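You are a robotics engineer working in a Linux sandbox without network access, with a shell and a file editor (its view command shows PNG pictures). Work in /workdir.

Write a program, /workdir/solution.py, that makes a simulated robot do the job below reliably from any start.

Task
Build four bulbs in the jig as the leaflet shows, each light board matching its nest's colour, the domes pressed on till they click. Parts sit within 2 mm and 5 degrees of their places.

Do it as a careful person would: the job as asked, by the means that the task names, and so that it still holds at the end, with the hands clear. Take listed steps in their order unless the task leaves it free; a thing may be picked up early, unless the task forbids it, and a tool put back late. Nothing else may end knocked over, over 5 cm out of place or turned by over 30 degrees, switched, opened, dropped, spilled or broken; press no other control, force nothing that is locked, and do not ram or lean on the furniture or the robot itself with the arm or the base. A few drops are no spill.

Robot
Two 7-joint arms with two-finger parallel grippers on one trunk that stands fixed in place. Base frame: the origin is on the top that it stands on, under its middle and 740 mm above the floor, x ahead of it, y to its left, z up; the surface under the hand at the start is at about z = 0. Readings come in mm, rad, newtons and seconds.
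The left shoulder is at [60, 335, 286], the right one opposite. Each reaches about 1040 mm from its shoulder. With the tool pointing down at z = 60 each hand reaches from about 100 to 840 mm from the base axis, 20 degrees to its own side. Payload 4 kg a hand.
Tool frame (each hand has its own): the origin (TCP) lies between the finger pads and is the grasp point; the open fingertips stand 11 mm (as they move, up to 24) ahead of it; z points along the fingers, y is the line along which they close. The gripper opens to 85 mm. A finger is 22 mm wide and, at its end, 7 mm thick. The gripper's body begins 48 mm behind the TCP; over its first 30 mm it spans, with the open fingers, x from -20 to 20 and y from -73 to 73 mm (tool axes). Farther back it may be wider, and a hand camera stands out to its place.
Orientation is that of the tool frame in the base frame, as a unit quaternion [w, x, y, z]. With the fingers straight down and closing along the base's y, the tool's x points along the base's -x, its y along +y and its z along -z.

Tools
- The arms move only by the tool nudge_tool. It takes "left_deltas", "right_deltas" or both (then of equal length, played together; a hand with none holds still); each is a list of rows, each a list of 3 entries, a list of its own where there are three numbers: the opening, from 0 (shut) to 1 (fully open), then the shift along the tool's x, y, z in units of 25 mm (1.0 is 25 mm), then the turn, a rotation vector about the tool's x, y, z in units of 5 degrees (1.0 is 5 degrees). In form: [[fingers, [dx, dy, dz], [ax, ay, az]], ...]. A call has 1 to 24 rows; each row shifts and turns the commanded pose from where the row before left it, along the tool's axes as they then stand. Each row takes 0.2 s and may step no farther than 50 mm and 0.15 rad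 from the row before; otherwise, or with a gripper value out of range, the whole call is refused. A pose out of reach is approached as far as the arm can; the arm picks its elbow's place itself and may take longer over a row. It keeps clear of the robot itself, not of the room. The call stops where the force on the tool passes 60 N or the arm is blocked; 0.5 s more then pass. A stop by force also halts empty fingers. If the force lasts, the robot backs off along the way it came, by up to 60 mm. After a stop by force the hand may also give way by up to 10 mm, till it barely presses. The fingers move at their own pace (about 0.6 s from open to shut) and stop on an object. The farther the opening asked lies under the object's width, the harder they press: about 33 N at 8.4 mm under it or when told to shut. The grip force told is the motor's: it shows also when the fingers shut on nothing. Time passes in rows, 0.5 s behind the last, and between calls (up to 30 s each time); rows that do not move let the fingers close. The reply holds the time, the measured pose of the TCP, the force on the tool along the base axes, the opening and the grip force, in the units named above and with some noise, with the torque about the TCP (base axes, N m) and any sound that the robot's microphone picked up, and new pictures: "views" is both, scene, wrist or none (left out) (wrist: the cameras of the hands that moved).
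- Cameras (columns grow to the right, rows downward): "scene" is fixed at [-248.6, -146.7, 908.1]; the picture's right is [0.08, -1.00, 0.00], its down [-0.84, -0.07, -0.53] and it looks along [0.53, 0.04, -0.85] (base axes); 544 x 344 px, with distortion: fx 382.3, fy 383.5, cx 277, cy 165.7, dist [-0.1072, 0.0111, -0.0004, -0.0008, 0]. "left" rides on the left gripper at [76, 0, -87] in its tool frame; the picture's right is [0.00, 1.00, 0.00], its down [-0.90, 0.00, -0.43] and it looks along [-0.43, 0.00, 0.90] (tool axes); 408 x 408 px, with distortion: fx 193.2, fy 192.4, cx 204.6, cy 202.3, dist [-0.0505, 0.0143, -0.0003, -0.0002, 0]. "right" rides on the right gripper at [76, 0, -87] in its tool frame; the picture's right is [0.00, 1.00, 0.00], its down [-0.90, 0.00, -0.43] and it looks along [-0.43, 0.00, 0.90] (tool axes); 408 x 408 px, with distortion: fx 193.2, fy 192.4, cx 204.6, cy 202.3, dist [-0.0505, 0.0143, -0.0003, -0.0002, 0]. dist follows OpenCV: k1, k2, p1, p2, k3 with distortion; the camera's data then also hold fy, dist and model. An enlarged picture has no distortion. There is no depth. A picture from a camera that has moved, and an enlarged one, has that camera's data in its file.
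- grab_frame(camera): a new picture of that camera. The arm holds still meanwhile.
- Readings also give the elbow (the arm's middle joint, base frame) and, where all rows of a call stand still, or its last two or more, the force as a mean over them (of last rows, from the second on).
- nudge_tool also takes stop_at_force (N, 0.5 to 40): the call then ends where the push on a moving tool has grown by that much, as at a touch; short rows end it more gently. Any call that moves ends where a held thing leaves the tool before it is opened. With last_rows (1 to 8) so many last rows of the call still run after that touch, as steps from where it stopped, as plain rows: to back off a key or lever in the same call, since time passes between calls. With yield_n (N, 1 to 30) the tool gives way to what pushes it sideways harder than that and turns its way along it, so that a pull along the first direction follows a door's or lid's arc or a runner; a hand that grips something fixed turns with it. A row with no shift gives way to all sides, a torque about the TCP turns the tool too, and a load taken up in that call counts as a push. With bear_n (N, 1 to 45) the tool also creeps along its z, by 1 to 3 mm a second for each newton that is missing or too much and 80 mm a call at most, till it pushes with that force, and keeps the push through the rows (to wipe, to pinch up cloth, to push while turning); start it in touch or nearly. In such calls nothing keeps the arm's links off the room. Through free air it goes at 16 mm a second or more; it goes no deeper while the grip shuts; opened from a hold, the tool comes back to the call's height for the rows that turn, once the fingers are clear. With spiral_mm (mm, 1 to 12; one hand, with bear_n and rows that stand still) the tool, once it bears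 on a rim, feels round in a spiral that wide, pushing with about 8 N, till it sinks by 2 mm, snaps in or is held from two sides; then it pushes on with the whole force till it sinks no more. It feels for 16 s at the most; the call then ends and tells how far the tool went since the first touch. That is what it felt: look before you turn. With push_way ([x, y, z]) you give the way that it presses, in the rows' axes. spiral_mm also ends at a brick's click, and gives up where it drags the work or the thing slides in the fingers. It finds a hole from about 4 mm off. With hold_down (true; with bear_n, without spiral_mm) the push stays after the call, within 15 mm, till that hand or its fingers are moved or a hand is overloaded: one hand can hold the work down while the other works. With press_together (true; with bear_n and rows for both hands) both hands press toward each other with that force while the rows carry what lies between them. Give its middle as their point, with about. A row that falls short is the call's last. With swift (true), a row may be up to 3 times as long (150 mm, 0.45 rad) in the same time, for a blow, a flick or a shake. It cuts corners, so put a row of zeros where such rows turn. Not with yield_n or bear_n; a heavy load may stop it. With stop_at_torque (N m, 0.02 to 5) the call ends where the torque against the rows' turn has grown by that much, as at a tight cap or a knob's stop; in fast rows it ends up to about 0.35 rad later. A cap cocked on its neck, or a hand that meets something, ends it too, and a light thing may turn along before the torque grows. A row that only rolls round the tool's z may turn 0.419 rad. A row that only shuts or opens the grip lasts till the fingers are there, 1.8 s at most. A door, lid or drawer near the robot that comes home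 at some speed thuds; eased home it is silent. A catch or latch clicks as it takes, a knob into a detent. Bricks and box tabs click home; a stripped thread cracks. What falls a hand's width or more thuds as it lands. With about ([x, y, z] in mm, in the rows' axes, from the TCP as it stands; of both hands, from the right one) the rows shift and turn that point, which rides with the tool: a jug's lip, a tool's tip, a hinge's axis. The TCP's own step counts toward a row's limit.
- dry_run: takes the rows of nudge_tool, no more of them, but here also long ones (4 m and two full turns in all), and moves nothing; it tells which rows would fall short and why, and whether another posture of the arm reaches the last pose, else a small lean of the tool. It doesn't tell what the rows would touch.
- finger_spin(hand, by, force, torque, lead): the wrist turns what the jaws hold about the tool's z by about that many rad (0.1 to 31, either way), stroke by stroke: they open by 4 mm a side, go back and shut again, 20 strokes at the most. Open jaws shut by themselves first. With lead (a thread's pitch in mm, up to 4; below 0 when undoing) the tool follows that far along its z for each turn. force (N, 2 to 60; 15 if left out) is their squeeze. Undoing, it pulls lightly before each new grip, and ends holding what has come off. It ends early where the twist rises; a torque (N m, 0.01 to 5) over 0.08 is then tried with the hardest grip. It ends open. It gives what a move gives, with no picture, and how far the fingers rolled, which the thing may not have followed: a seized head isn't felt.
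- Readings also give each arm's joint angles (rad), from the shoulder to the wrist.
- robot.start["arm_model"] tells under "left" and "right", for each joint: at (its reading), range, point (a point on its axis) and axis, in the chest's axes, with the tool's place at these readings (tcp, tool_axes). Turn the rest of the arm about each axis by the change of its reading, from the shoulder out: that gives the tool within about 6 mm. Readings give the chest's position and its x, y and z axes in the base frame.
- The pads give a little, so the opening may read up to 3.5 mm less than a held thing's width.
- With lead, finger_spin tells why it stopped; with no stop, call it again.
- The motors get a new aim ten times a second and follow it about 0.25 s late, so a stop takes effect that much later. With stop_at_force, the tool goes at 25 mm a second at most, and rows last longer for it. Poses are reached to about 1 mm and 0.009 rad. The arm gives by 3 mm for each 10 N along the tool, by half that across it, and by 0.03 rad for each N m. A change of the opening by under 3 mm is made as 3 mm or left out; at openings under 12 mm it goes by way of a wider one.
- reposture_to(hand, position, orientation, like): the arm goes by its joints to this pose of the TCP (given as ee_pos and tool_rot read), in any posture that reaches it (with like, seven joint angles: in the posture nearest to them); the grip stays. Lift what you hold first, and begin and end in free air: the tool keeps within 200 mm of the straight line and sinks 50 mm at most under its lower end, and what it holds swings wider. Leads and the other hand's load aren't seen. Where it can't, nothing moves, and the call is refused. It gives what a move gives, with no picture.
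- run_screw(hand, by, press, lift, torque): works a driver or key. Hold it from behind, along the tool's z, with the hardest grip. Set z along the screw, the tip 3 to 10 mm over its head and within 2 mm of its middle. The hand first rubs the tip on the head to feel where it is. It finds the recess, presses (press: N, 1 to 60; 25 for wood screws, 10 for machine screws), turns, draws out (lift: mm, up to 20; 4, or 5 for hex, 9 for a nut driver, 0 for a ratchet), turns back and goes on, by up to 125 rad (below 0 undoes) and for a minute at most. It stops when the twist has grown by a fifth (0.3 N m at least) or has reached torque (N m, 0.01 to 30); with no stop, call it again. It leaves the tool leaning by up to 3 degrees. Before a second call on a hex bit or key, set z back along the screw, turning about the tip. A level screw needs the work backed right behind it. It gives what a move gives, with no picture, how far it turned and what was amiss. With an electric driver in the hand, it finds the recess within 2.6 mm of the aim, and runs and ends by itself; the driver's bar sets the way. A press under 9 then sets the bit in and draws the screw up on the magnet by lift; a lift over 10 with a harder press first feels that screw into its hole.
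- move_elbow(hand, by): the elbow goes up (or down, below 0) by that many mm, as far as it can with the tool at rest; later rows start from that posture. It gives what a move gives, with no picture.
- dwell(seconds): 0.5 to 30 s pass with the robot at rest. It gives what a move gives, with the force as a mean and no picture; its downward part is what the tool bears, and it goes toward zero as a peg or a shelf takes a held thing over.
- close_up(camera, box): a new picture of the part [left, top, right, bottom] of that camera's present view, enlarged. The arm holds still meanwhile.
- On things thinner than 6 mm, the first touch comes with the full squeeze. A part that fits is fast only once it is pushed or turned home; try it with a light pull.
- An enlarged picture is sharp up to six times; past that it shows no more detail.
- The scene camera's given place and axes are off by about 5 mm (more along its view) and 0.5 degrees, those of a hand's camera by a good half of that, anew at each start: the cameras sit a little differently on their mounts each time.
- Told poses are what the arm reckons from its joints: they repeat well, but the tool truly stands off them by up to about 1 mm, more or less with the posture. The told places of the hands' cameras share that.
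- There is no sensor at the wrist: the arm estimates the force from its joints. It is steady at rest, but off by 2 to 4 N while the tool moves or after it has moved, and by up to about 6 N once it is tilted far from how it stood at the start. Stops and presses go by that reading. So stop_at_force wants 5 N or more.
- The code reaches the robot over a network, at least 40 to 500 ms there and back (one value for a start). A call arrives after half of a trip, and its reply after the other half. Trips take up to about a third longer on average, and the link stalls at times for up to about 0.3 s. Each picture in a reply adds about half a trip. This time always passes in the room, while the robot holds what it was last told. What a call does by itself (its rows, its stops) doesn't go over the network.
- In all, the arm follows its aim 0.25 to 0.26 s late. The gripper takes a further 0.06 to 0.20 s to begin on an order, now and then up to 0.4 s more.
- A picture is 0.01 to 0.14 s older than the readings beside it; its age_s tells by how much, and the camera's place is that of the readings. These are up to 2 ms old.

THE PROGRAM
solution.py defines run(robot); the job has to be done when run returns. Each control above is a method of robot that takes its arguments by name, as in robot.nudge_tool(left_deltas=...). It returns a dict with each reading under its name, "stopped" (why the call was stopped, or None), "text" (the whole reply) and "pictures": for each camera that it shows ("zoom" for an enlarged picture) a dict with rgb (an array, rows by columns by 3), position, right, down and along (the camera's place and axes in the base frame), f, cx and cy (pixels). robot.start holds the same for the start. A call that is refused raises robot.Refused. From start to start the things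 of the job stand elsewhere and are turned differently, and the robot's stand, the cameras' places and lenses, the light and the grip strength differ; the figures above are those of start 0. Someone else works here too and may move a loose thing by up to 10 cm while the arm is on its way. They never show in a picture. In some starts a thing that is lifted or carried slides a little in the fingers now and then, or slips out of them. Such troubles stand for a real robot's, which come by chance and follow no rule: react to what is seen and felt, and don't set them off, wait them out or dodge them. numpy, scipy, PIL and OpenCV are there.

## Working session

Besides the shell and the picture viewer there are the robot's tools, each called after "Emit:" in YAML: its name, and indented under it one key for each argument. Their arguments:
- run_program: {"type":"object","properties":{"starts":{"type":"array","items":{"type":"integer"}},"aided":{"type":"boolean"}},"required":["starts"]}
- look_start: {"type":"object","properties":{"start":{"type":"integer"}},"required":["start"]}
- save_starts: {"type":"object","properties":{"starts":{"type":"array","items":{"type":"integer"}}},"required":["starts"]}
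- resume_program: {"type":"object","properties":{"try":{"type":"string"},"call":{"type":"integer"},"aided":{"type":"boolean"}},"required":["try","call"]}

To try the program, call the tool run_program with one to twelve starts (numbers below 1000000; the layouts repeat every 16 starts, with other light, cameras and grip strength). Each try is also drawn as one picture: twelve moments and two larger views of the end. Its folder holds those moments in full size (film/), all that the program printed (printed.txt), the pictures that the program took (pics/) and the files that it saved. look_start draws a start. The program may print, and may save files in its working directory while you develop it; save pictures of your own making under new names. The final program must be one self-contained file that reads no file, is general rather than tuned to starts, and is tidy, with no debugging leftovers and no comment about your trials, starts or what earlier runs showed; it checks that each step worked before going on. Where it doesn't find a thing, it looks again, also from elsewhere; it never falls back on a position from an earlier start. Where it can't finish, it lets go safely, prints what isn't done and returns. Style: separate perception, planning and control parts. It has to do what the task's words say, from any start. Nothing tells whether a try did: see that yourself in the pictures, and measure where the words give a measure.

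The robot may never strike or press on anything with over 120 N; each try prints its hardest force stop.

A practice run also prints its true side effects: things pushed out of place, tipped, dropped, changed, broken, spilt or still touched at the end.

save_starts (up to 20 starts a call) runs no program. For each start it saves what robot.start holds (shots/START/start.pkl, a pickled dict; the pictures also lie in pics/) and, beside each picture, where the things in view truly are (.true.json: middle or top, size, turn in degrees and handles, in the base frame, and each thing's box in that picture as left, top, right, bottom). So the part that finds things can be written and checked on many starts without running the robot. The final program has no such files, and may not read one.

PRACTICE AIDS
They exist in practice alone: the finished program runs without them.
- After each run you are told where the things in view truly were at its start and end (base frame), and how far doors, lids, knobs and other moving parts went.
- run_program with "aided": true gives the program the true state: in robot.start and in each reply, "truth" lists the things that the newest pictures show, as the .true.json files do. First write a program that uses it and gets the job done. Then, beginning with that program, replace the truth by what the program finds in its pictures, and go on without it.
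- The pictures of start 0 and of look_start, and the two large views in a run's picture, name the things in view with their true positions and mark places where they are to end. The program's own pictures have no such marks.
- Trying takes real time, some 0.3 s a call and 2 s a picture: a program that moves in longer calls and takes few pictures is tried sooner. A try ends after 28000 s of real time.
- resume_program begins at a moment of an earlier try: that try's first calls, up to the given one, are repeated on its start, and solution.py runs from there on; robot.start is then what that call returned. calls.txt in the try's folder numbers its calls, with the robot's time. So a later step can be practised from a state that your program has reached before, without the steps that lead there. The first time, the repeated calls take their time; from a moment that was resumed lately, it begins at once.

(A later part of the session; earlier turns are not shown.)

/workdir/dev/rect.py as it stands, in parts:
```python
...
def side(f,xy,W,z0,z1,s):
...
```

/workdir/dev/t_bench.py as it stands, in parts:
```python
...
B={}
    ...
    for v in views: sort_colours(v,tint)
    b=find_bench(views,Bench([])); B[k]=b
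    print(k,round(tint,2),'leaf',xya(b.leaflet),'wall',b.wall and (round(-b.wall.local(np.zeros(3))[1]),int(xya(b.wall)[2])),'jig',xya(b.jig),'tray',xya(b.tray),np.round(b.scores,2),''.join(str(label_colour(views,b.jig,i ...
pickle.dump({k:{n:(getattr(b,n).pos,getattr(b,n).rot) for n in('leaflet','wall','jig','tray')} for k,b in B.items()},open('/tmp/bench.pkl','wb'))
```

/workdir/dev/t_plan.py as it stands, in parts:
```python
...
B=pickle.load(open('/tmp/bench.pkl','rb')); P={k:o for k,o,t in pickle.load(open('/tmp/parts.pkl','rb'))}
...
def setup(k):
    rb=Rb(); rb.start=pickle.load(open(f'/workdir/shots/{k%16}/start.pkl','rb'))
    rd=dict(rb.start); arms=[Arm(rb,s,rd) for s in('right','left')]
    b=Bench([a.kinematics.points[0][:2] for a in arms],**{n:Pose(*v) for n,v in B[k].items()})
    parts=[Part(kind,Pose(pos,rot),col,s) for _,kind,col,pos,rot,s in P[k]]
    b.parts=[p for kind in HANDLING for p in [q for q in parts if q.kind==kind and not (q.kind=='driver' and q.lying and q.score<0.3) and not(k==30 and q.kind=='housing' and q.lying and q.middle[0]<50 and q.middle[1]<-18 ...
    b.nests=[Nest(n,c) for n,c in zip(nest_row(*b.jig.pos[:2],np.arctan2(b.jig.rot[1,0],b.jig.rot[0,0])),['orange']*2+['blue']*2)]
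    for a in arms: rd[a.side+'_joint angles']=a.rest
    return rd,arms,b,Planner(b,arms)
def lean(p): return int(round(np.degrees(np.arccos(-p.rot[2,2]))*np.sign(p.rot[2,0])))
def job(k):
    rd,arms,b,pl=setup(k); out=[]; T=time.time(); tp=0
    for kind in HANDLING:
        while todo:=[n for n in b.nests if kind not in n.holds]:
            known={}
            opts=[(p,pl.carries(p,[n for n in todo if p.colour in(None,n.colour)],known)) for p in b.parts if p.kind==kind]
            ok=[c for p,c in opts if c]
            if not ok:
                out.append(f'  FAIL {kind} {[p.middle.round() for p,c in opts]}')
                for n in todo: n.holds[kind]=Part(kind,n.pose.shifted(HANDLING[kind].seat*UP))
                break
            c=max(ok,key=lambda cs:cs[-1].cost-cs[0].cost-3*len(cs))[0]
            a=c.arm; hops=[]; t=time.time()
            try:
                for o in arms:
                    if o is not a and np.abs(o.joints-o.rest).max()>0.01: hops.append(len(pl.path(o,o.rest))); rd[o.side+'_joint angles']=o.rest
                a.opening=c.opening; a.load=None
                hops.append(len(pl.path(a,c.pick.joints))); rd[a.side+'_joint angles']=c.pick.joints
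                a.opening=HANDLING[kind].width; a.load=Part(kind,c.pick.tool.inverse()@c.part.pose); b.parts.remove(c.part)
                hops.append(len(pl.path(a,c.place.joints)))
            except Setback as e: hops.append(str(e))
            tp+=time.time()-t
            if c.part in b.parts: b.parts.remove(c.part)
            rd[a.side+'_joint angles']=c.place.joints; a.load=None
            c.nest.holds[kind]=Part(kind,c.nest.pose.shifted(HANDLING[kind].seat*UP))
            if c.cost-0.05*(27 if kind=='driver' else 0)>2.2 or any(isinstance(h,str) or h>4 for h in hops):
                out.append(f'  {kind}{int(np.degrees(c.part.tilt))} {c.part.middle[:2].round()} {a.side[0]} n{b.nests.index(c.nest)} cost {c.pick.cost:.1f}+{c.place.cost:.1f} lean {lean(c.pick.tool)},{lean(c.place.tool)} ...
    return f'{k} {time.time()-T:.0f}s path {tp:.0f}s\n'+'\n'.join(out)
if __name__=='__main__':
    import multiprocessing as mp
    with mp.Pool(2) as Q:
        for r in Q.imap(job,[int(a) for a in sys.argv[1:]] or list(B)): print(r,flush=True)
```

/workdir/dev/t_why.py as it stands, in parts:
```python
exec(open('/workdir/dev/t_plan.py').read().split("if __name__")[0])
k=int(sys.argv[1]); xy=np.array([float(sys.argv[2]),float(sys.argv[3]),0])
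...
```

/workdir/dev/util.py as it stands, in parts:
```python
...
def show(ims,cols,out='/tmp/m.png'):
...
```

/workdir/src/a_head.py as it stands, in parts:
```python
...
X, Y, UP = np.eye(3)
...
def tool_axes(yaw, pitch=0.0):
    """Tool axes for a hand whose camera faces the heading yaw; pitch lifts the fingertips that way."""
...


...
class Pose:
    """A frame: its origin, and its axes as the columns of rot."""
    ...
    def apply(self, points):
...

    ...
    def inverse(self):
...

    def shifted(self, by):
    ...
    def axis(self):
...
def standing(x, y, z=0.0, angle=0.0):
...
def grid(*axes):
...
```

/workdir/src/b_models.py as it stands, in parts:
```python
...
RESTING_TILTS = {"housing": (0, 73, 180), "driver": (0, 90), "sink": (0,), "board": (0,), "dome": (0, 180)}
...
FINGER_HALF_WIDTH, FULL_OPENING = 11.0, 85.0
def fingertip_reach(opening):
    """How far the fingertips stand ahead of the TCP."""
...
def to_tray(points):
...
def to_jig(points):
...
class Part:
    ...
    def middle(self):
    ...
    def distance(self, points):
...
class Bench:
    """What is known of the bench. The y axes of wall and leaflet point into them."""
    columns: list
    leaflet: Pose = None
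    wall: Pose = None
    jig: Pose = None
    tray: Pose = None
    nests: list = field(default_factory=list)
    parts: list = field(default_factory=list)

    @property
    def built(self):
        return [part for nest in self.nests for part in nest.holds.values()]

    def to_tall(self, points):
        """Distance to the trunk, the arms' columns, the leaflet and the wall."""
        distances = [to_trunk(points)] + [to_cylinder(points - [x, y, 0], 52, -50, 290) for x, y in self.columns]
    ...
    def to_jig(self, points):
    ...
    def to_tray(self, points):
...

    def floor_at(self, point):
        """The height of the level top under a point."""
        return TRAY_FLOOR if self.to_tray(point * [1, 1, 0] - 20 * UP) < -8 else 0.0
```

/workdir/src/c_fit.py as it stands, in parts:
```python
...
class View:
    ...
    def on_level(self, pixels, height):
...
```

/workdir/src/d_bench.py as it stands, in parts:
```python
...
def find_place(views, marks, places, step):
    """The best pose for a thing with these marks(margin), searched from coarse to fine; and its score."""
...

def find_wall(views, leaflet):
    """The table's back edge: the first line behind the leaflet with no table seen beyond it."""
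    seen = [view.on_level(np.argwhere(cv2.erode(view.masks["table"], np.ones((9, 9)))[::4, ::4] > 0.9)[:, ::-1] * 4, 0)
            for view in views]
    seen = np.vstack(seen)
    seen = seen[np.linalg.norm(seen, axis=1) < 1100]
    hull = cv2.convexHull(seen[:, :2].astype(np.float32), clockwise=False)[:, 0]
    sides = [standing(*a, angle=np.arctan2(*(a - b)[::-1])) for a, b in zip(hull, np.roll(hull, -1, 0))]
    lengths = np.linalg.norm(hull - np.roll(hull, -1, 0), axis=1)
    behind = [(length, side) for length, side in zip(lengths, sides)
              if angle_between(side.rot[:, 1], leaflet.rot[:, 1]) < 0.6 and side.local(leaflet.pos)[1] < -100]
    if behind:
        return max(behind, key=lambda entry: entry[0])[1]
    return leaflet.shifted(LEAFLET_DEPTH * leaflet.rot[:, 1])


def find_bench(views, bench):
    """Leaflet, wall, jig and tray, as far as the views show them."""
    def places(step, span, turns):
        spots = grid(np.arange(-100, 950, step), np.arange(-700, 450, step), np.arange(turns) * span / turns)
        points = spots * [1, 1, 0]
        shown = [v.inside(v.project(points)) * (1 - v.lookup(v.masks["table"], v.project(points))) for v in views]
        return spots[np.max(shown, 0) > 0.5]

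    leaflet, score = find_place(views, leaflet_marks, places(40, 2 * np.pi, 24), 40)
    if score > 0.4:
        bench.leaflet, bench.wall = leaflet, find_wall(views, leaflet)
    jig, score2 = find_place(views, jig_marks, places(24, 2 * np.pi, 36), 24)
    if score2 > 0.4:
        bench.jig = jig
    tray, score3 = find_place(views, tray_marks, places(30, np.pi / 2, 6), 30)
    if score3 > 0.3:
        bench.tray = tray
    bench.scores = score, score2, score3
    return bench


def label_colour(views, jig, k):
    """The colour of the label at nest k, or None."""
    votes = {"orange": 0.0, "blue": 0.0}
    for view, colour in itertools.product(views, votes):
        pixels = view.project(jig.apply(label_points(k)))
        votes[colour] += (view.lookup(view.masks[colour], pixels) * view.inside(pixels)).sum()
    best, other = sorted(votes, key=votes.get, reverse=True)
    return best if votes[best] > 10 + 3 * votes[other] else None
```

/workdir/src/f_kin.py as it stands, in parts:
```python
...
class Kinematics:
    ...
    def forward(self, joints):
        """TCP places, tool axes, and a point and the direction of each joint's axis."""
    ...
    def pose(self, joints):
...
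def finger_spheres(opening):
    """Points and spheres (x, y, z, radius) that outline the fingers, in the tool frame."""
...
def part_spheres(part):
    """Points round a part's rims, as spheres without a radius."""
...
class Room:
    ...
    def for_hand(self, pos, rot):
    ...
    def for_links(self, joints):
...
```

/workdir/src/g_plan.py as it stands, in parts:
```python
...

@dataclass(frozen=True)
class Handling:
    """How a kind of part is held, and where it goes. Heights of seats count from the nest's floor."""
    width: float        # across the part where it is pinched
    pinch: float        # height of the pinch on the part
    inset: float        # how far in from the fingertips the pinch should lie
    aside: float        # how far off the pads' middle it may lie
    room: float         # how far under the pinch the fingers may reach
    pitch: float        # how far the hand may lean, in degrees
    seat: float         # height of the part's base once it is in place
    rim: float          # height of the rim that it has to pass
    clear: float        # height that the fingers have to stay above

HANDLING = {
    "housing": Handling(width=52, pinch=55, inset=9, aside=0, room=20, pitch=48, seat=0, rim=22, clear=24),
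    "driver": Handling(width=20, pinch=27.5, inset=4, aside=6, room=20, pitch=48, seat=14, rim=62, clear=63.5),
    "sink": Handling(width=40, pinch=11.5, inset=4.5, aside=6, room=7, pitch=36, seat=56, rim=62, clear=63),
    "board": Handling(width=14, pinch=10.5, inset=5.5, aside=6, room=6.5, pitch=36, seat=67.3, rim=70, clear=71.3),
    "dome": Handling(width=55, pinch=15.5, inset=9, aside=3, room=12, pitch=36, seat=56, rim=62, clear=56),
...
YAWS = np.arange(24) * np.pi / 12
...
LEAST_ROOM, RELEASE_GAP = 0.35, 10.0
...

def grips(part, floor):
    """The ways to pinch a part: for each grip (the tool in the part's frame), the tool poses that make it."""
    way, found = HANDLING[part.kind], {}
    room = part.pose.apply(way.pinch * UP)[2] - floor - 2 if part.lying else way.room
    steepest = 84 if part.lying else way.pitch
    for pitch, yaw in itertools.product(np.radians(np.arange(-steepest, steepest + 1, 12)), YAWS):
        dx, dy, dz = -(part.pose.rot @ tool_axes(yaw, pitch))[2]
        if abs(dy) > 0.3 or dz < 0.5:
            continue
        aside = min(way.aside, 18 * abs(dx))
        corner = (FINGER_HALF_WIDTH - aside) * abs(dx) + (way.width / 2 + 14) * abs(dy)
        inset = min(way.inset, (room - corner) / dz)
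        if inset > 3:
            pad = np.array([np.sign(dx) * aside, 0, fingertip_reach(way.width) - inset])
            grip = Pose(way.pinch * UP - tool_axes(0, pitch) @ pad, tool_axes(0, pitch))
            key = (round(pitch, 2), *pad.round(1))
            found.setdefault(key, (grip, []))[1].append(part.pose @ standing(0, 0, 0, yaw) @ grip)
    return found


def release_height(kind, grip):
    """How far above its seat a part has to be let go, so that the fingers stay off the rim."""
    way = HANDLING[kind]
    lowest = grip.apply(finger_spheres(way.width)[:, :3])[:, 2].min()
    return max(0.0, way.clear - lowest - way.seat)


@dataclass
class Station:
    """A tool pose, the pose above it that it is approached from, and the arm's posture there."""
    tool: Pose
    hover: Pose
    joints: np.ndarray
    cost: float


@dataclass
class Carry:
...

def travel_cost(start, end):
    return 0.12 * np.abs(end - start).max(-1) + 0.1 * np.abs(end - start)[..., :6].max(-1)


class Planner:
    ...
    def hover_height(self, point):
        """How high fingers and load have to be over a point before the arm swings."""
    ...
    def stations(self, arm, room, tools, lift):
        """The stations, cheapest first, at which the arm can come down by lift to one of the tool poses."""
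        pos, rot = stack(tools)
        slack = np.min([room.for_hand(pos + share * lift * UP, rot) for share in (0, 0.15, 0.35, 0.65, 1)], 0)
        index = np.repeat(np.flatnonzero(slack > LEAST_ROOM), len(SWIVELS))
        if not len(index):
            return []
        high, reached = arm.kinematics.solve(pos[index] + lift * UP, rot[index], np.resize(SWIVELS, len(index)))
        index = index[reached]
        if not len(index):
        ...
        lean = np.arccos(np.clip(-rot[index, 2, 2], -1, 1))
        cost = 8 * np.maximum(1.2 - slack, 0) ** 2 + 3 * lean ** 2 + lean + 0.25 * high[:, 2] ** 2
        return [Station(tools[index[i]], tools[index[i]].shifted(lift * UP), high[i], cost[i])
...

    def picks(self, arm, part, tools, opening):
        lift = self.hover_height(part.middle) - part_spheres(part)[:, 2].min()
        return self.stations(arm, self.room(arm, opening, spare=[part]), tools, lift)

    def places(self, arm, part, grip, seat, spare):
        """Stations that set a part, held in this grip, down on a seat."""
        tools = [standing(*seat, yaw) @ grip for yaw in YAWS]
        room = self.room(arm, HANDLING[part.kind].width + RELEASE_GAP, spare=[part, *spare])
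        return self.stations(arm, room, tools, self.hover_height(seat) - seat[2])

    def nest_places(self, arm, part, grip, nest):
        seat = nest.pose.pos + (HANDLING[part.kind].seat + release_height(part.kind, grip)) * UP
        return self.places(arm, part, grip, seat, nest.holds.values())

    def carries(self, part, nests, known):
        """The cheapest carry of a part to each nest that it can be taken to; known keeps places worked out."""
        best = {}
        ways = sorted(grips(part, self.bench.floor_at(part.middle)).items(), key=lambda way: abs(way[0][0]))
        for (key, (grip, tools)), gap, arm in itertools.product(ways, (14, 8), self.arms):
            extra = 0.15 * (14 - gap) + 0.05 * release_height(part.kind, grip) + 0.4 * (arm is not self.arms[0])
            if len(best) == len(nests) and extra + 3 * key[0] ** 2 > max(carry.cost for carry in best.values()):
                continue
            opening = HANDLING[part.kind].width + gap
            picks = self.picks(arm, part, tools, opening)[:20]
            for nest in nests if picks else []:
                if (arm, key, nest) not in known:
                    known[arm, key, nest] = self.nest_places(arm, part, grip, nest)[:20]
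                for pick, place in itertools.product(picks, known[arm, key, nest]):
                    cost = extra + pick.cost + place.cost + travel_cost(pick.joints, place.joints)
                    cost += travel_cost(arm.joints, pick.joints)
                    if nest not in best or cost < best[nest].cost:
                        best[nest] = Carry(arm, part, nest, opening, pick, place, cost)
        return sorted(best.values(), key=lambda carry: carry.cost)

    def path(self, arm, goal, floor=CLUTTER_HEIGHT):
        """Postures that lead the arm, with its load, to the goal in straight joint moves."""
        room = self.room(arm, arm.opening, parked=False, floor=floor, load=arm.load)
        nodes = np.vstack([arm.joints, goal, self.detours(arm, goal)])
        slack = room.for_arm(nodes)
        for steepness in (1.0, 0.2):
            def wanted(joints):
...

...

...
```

```bash
cd /workdir && python3 - <<'E'
p='src/g_plan.py'; s=open(p).read()
a=s.index('def grips('); b=s.index('@dataclass\nclass Station')
s=s[:a]+'''def grips(part, floor):
    """The ways to pinch a part: for each pitch to its axis, the tool poses that do it."""
    way, found = HANDLING[part.kind], {}
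    pinch = part.pose.apply(way.pinch * UP)
    room = pinch[2] - floor - 2 if part.lying else way.room
    steepest = 96 if part.lying else way.pitch
    for pitch, yaw in itertools.product(range(-steepest, steepest + 1, 12), YAWS):
        rot = part.pose.rot @ tool_axes(yaw, np.radians(pitch))
        dx, dy, dz = -rot[2]
        if abs(dy) > 0.3 or dz < 0.5:
            continue
        aside = min(way.aside, 18 * abs(dx))
        corner = (FINGER_HALF_WIDTH - aside) * abs(dx) + (way.width / 2 + 14) * abs(dy)
        inset = min(way.inset, (room - corner) / dz)
        if inset > 3:
            pad = np.array([np.sign(dx) * aside, 0, fingertip_reach(way.width) - inset])
            found.setdefault(pitch, []).append(Pose(pinch - rot @ pad, rot))
    return dict(sorted(found.items(), key=lambda entry: abs(entry[0])))


def drop_needed(load, tool, clear):
    """How far a tool pose has to be raised, so that the fingers round the load stay above clear."""
    return max(0.0, clear - tool.apply(finger_spheres(HANDLING[load.kind].width)[:, :3])[:, 2].min())


def set_downs(load, spot, tilt=0.0):
    """Tool poses that set the load (a part in the tool frame) on a spot, at this tilt."""
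    tools, held_at = [], np.arctan2(-load.pose.axis[0], -load.pose.axis[2])
    for pitch in {held_at - tilt, held_at + tilt}:
        rot = tool_axes(0, pitch)
        if np.cos(pitch) > 0.15:
            foot = np.append((rot @ load.middle)[:2], (part_spheres(load)[:, :3] @ rot[2]).min())
            tools += [standing(*spot, yaw) @ Pose(-foot, rot) for yaw in YAWS]
    return tools


'''+s[b:]
a=s.index('@dataclass\nclass Carry'); b=s.index('def travel_cost')
s=s[:a]+'''@dataclass
class Carry:
    """A plan to take a part to a nest or, without one, to a free spot on the table."""
    arm: "Arm"
    part: Part
    nest: Nest
    opening: float
    pick: Station
    cost: float


'''+s[b:]
a=s.index('    def picks('); b=s.index('    def path(')
s=s[:a]+'''    def picks(self, arm, part, tools, opening):
        lift = self.hover_height(part.middle) - part_spheres(part)[:, 2].min()
        return self.stations(arm, self.room(arm, opening, spare=[part]), tools, lift)

    def places(self, arm, load, nest, spare=()):
        """Stations that set the load into a nest or, without one, on a free spot of the table."""
        way = HANDLING[load.kind]
        if nest:
            spots, tilts, clear = [nest.pose.pos + way.seat * UP], [0], nest.pose.pos[2] + way.clear
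            spare = [*spare, *nest.holds.values()]
        else:
            spots, tilts, clear = self.free_spots(spare), np.radians(RESTING_TILTS[load.kind]), 1.5
        room, found = self.room(arm, way.width + RELEASE_GAP, spare=spare), []
        for (rank, spot), tilt in itertools.product(enumerate(spots), tilts):
            if tools := set_downs(load, spot, tilt):
                drop = drop_needed(load, tools[0], clear)
                tools = [tool.shifted(drop * UP) for tool in tools]
                for station in self.stations(arm, room, tools, self.hover_height(spot) - spot[2] - drop):
                    station.cost += (0.05 if nest else 1.0) * drop + 0.2 * rank + 2 * tilt
                    found.append(station)
        return sorted(found, key=lambda station: station.cost)

    def free_spots(self, spare):
        """The roomiest spots on the table that both arms reach well."""
        spots = grid(np.arange(0, 700, 20), np.arange(-500, 400, 20), [0])
        gaps = [self.bench.to_tall(spots + 60 * UP) - 70, self.bench.to_jig(spots), self.bench.to_tray(spots),
                self.bench.from_edge(spots) - 50]
        gaps += [part.distance(spots + 10 * UP) for part in self.bench.parts if part not in spare]
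        for arm, farthest in zip(self.arms, (650, 750)):
            reach = np.linalg.norm(spots[:, :2] - arm.kinematics.points[0, :2], axis=1)
            gaps += [reach - 200, farthest - reach]
        gaps, found = np.min(gaps, 0), []
        while len(found) < 3 and gaps.max() > 40:
            found.append(spots[gaps.argmax()])
            gaps[np.linalg.norm(spots - found[-1], axis=1) < 80] = 0
        return found

    def carries(self, part, nests):
        """The cheapest carry of a part to each of these nests (None is the table) that it can be taken to."""
        best = {}
        for (pitch, tools), gap, arm in itertools.product(
                grips(part, self.bench.floor_at(part.middle)).items(), (14, 8), self.arms):
            extra = 0.15 * (14 - gap) + 0.4 * (arm is not self.arms[0])
            least = extra + lean_cost(np.radians(pitch)) * (0 if part.lying else 2)
            open_to_better = [nest for nest in nests if nest not in best or best[nest].cost > least + 0.3]
            opening = HANDLING[part.kind].width + gap
            picks = self.picks(arm, part, tools, opening)[:20] if open_to_better else []
            for nest in open_to_better if picks else []:
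                load = Part(part.kind, picks[0].tool.inverse() @ part.pose)
                for pick, place in itertools.product(picks, self.places(arm, load, nest, [part])[:20]):
                    cost = extra + pick.cost + place.cost
                    cost += travel_cost(arm.joints, pick.joints) + travel_cost(pick.joints, place.joints)
                    if nest not in best or cost < best[nest].cost:
                        best[nest] = Carry(arm, part, nest, opening, pick, cost)
        return sorted(best.values(), key=lambda carry: carry.cost)

'''+s[b:]
s=s.replace("3 * lean ** 2 + lean + 0.25","lean_cost(lean) + 0.25")
s=s.replace('''def travel_cost''','''def lean_cost(lean):
    return 3 * lean ** 2 + np.abs(lean)


def travel_cost''')
open(p,'w').write(s)

p='src/b_models.py'; s=open(p).read()
s=s.replace('''    tray: Pose = None
''','''    tray: Pose = None
    top: np.ndarray = field(default_factory=lambda: np.zeros((0, 2), np.float32))
''')
s=s.replace('''"""What is known of the bench. The y axes of wall and leaflet point into them."""''','''"""What is known of the bench. The y axes of wall and leaflet point into them; top outlines the table."""''')
s=s.replace('''    def floor_at(''','''    def from_edge(self, points):
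        """How far points lie inside the table's outline."""
        return np.array([cv2.pointPolygonTest(self.top, (float(x), float(y)), True) for x, y, _ in points])

    def floor_at(''')
open(p,'w').write(s)

p='src/d_bench.py'; s=open(p).read()
a=s.index('def find_wall'); b=s.index('    sides = [')
s=s[:a]+'''def extend_table(bench, views):
    """Widens the table's outline by all of its top that the views show."""
    seen = [view.on_level(np.argwhere(cv2.erode(view.masks["table"], np.ones((9, 9)))[::4, ::4] > 0.9)[:, ::-1] * 4, 0)
            for view in views]
    seen = np.vstack([bench.top] + [points[np.linalg.norm(points, axis=1) < 1100, :2] for points in seen])
    if len(seen):
        bench.top = cv2.convexHull(seen.astype(np.float32), clockwise=False)[:, 0]


def find_wall(hull, leaflet):
    """The table's back edge: the longest side of its outline behind the leaflet."""
'''+s[b:]
a=s.index('    leaflet, score = find_place'); b=s.index('def label_colour')
s=s[:a]+'''    extend_table(bench, views)
    leaflet, score = find_place(views, leaflet_marks, places(40, 2 * np.pi, 24), 40)
    if score > 0.4:
        bench.leaflet, bench.wall = leaflet, find_wall(bench.top, leaflet)
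    jig, score = find_place(views, jig_marks, places(24, 2 * np.pi, 36), 24)
    if score > 0.4:
        bench.jig = jig
    tray, score = find_place(views, tray_marks, places(30, np.pi / 2, 6), 30)
    if score > 0.3:
        bench.tray = tray


'''+s[b:]
open(p,'w').write(s)

p='dev/t_bench.py'; s=open(p).read()
s=s.replace("b=find_bench(views,Bench([]));","b=Bench([]); find_bench(views,b);").replace("np.round(b.scores,2),","np.round([(b.top.sum(1)/1.414).min(),((b.top[:,0]-b.top[:,1])/1.414).min(),((b.top[:,0]-b.top[:,1])/1.414).max()]),")
s+="pickle.dump({k:b.top for k,b in B.items()},open('/tmp/top.pkl','wb'))\n"
open(p,'w').write(s)

p='dev/t_plan.py'; s=open(p).read()
s=s.replace("    parts=[Part(","    b.top=pickle.load(open('/tmp/top.pkl','rb'))[k]\n    parts=[Part(")
a=s.index('def job(k)'); b=s.index("if __name__")
s=s[:a]+'''def job(k):
    rd,arms,b,pl=setup(k); out=[]; T=time.time(); tp=0
    for kind in HANDLING:
        moved=0
        while todo:=[n for n in b.nests if kind not in n.holds]:
            opts=[(p,pl.carries(p,[n for n in todo if p.colour in(None,n.colour)])) for p in b.parts if p.kind==kind]
            ok=[c for p,c in opts if c and c[0].cost<7]
            if not ok and moved<3: ok=[c for p,_ in opts if (c:=pl.carries(p,[None]))]; moved+=1
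            if not ok:
                out.append(f'  FAIL {kind} {[p.middle.round() for p,c in opts]}')
                for n in todo: n.holds[kind]=Part(kind,n.pose.shifted(HANDLING[kind].seat*UP))
                break
            c=max(ok,key=lambda cs:cs[-1].cost-cs[0].cost-3*len(cs))[0]
            a=c.arm; hops=[]; t=time.time()
            load=Part(kind,c.pick.tool.inverse()@c.part.pose)
            place=min(pl.places(a,load,c.nest,[c.part]),key=lambda s:s.cost+travel_cost(c.pick.joints,s.joints))
            try:
                for o in arms:
                    if o is not a and np.abs(o.joints-o.rest).max()>0.01: goal=o.rest; m=o; hops.append(len(pl.path(o,o.rest))); rd[o.side+'_joint angles']=o.rest
                a.opening=c.opening; a.load=None; goal=c.pick.joints; m=a
                hops.append(len(pl.path(a,c.pick.joints))); rd[a.side+'_joint angles']=c.pick.joints
                a.opening=HANDLING[kind].width; a.load=load; b.parts.remove(c.part); goal=place.joints
                hops.append(len(pl.path(a,place.joints)))
            except Setback as e:
                room=pl.room(m,m.opening,parked=False,floor=62.,load=m.load); q=np.linspace(m.joints,goal,12)
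                hops.append(f'{e} {m.joints} {goal} links {room.for_links(q)} hand {room.for_hand(*m.kinematics.forward(q)[:2])}')
                for o in arms: rd[o.side+'_joint angles']=o.rest
            tp+=time.time()-t
            if c.part in b.parts: b.parts.remove(c.part)
            rd[a.side+'_joint angles']=place.joints; a.load=None
            if c.nest: c.nest.holds[kind]=Part(kind,c.nest.pose.shifted(HANDLING[kind].seat*UP))
            else:
                q=place.tool@load.pose; b.parts.append(Part(kind,q,c.part.colour))
            if c.cost-0.05*(27 if kind=='driver' else 0)>3 or not c.nest or any(isinstance(h,str) or h>4 for h in hops):
                out.append(f'  {kind}{int(np.degrees(c.part.tilt))} {c.part.middle[:2].round()} {a.side[0]} {b.nests.index(c.nest) if c.nest else b.parts[-1].middle.round()} cost {c.pick.cost:.1f}+{place.cost:.1f} lean {lean(c.pick.tool)},{lean(place.tool)} gap {c.opening-HANDLING[kind].width} hops {hops}')
    return f'{k} {time.time()-T:.0f}s path {tp:.0f}s\\n'+'\\n'.join(out)
'''+s[b:]
open(p,'w').write(s)
E
export OMP_NUM_THREADS=1; python3 dev/t_bench.py | cut -c1-4,70-;  timeout 550 python3 dev/t_plan.py 16 20 24 25 27 29 30 17
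```

```text
16 -] tray [222.  84.  44.] [-358. -164.  963.] oobb 1.0
17 -45.] tray [218.  89.  45.] [-349. -165.  962.] oobb 1.0
18 -] tray [218.  87.  45.] [-359. -165.  962.] oobb 1.0
3 -0 tray [214.  93.  45.] [-361. -163.  963.] oobb 1.0
20 -45.] tray [212.  89.  45.] [-326. -165.  961.] oobb 1.1
21 -] tray [203.  88.  47.] [-359. -166.  962.] oobb 1.1
6 -0 tray [221.  87.  45.] [-355. -165.  960.] oobb 1.0
23 -] tray [217.  83.  44.] [-372. -164.  961.] oobb 1.0
24 -] tray [220.  91.  45.] [-350. -164.  963.] oobb 1.0
25 -] tray [213.  89.  45.] [-355. -167.  961.] oobb 1.0
26 -] tray [165.  49.  49.] [-328. -166.  962.] oobb 1.0
27 -] tray [110. 110.  34.] [-363. -166.  963.] oobb 1.1
28 -] tray [223.  86.  45.] [-371. -166.  961.] oobb 1.0
29 -] tray [222.  65.  48.] [-326. -166.  960.] oobb 1.1
30 -] tray [179.  52.  45.] [-358. -163.  960.] oobb 1.1
31 -] tray [219.  89.  45.] [-355. -165.  961.] oobb 1.0
16 34s path 2s
  housing73 [368.  25.] r [ 300. -200.   20.] cost 0.3+2.6 lean 1,1 gap 14 hops [1, 1]
  housing73 [ 300. -200.] r 3 cost 0.4+4.3 lean 13,-60 gap 14 hops [1, 4]
20 43s path 3s
  housing0 [286. 274.] r 3 cost 0.0+0.0 lean 0,0 gap 14 hops [2, 'no clear path for the right arm [0.09 0.   0.   0.7  0.   1.85 1.6 ] [1.21 0.93 0.   0.85 0.   1.36 1.14] links [ 2.52  2.51  2.47  2.41  2.32  1.73  0.89 -0.29 -0.4   0.04  1.11  1.37] hand [17.71 16.64 13.67 10.87  8.23  5.96  4.14  2.84  2.1   1.87  2.23  3.19]']
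  housing73 [242. -19.] r 1 cost 0.9+4.3 lean -13,60 gap 14 hops [2, 5]
  housing0 [362. 197.] r 2 cost 0.2+0.0 lean 0,0 gap 14 hops [7, 2]
24 35s path 2s
  driver0 [ 154. -295.] r 2 cost 1.8+3.2 lean -36,-36 gap 14 hops [1, 1]
25 45s path 2s
  housing73 [390. -45.] r 3 cost 1.0+2.9 lean 25,-48 gap 14 hops [1, 2]
  sink0 [ 264. -283.] l 2 cost 0.0+0.0 lean 0,0 gap 14 hops [2, 'no clear path for the left arm [0.39 0.   0.   0.7  0.   1.85 1.6 ] [ 1.25  0.96  0.    0.91 -0.    1.27  0.58] links [ 2.52  2.44  2.47  1.75  1.16  0.79  0.14 -0.47 -0.5   0.65  1.82  1.24] hand [ 3.24  3.62  4.46  5.73  7.39  9.37 11.62 13.8  11.04  8.1   5.1   2.06]']
27 46s path 4s
  housing73 [-17. 145.] r 1 cost 2.0+1.8 lean -37,36 gap 14 hops ['no clear path for the right arm [ 0.94  0.27  0.    2.08 -0.    0.79  2.46] [ 2.34  1.03  0.7   1.13 -0.07  1.52  0.98] links [ 2.39  2.32  2.25  2.18  2.11  1.71  0.86 -0.02 -0.98 -0.9   0.14  1.19] hand [4.06 3.4  3.24 3.01 2.65 2.33 2.08 1.93 1.88 1.94 2.11 2.38]']
29 28s path 2s
  driver0 [106. 111.] r 0 cost 0.0+1.3 lean 0,0 gap 14 hops [2, 'no clear path for the right arm [-0.6   0.    0.    0.7   0.    1.85 -1.6 ] [ 1.46  0.5   0.    1.77  0.    0.87 -1.2 ] links [2.52 2.52 2.51 2.49 2.46 2.43 1.63 0.54 0.27 0.49 1.48 1.82] hand [21.3  22.76 22.69 18.75 14.73 11.21  8.4   6.53  5.76  6.1   5.04  2.82]']
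  FAIL driver [array([400., 188.,  10.])]
30 35s path 3s
  housing73 [403. -83.] r [280. 200.  20.] cost 0.7+2.9 lean -11,-11 gap 14 hops [1, 2]
  housing73 [280. 200.] r 3 cost 0.0+6.0 lean -1,72 gap 14 hops [1, 4]
17 47s path 2s
  housing73 [429. -66.] r 2 cost 0.9+4.3 lean 19,-60 gap 14 hops [2, 2]
  housing73 [159. 181.] r [ 360. -280.   19.] cost 0.7+2.6 lean 14,1 gap 14 hops [2, 2]
  housing73 [ 360. -280.] r 3 cost 1.0+2.9 lean 25,-48 gap 14 hops [1, 2]
  sink0 [114. -24.] r 0 cost 1.7+1.0 lean -24,-24 gap 14 hops [1, 1]
```

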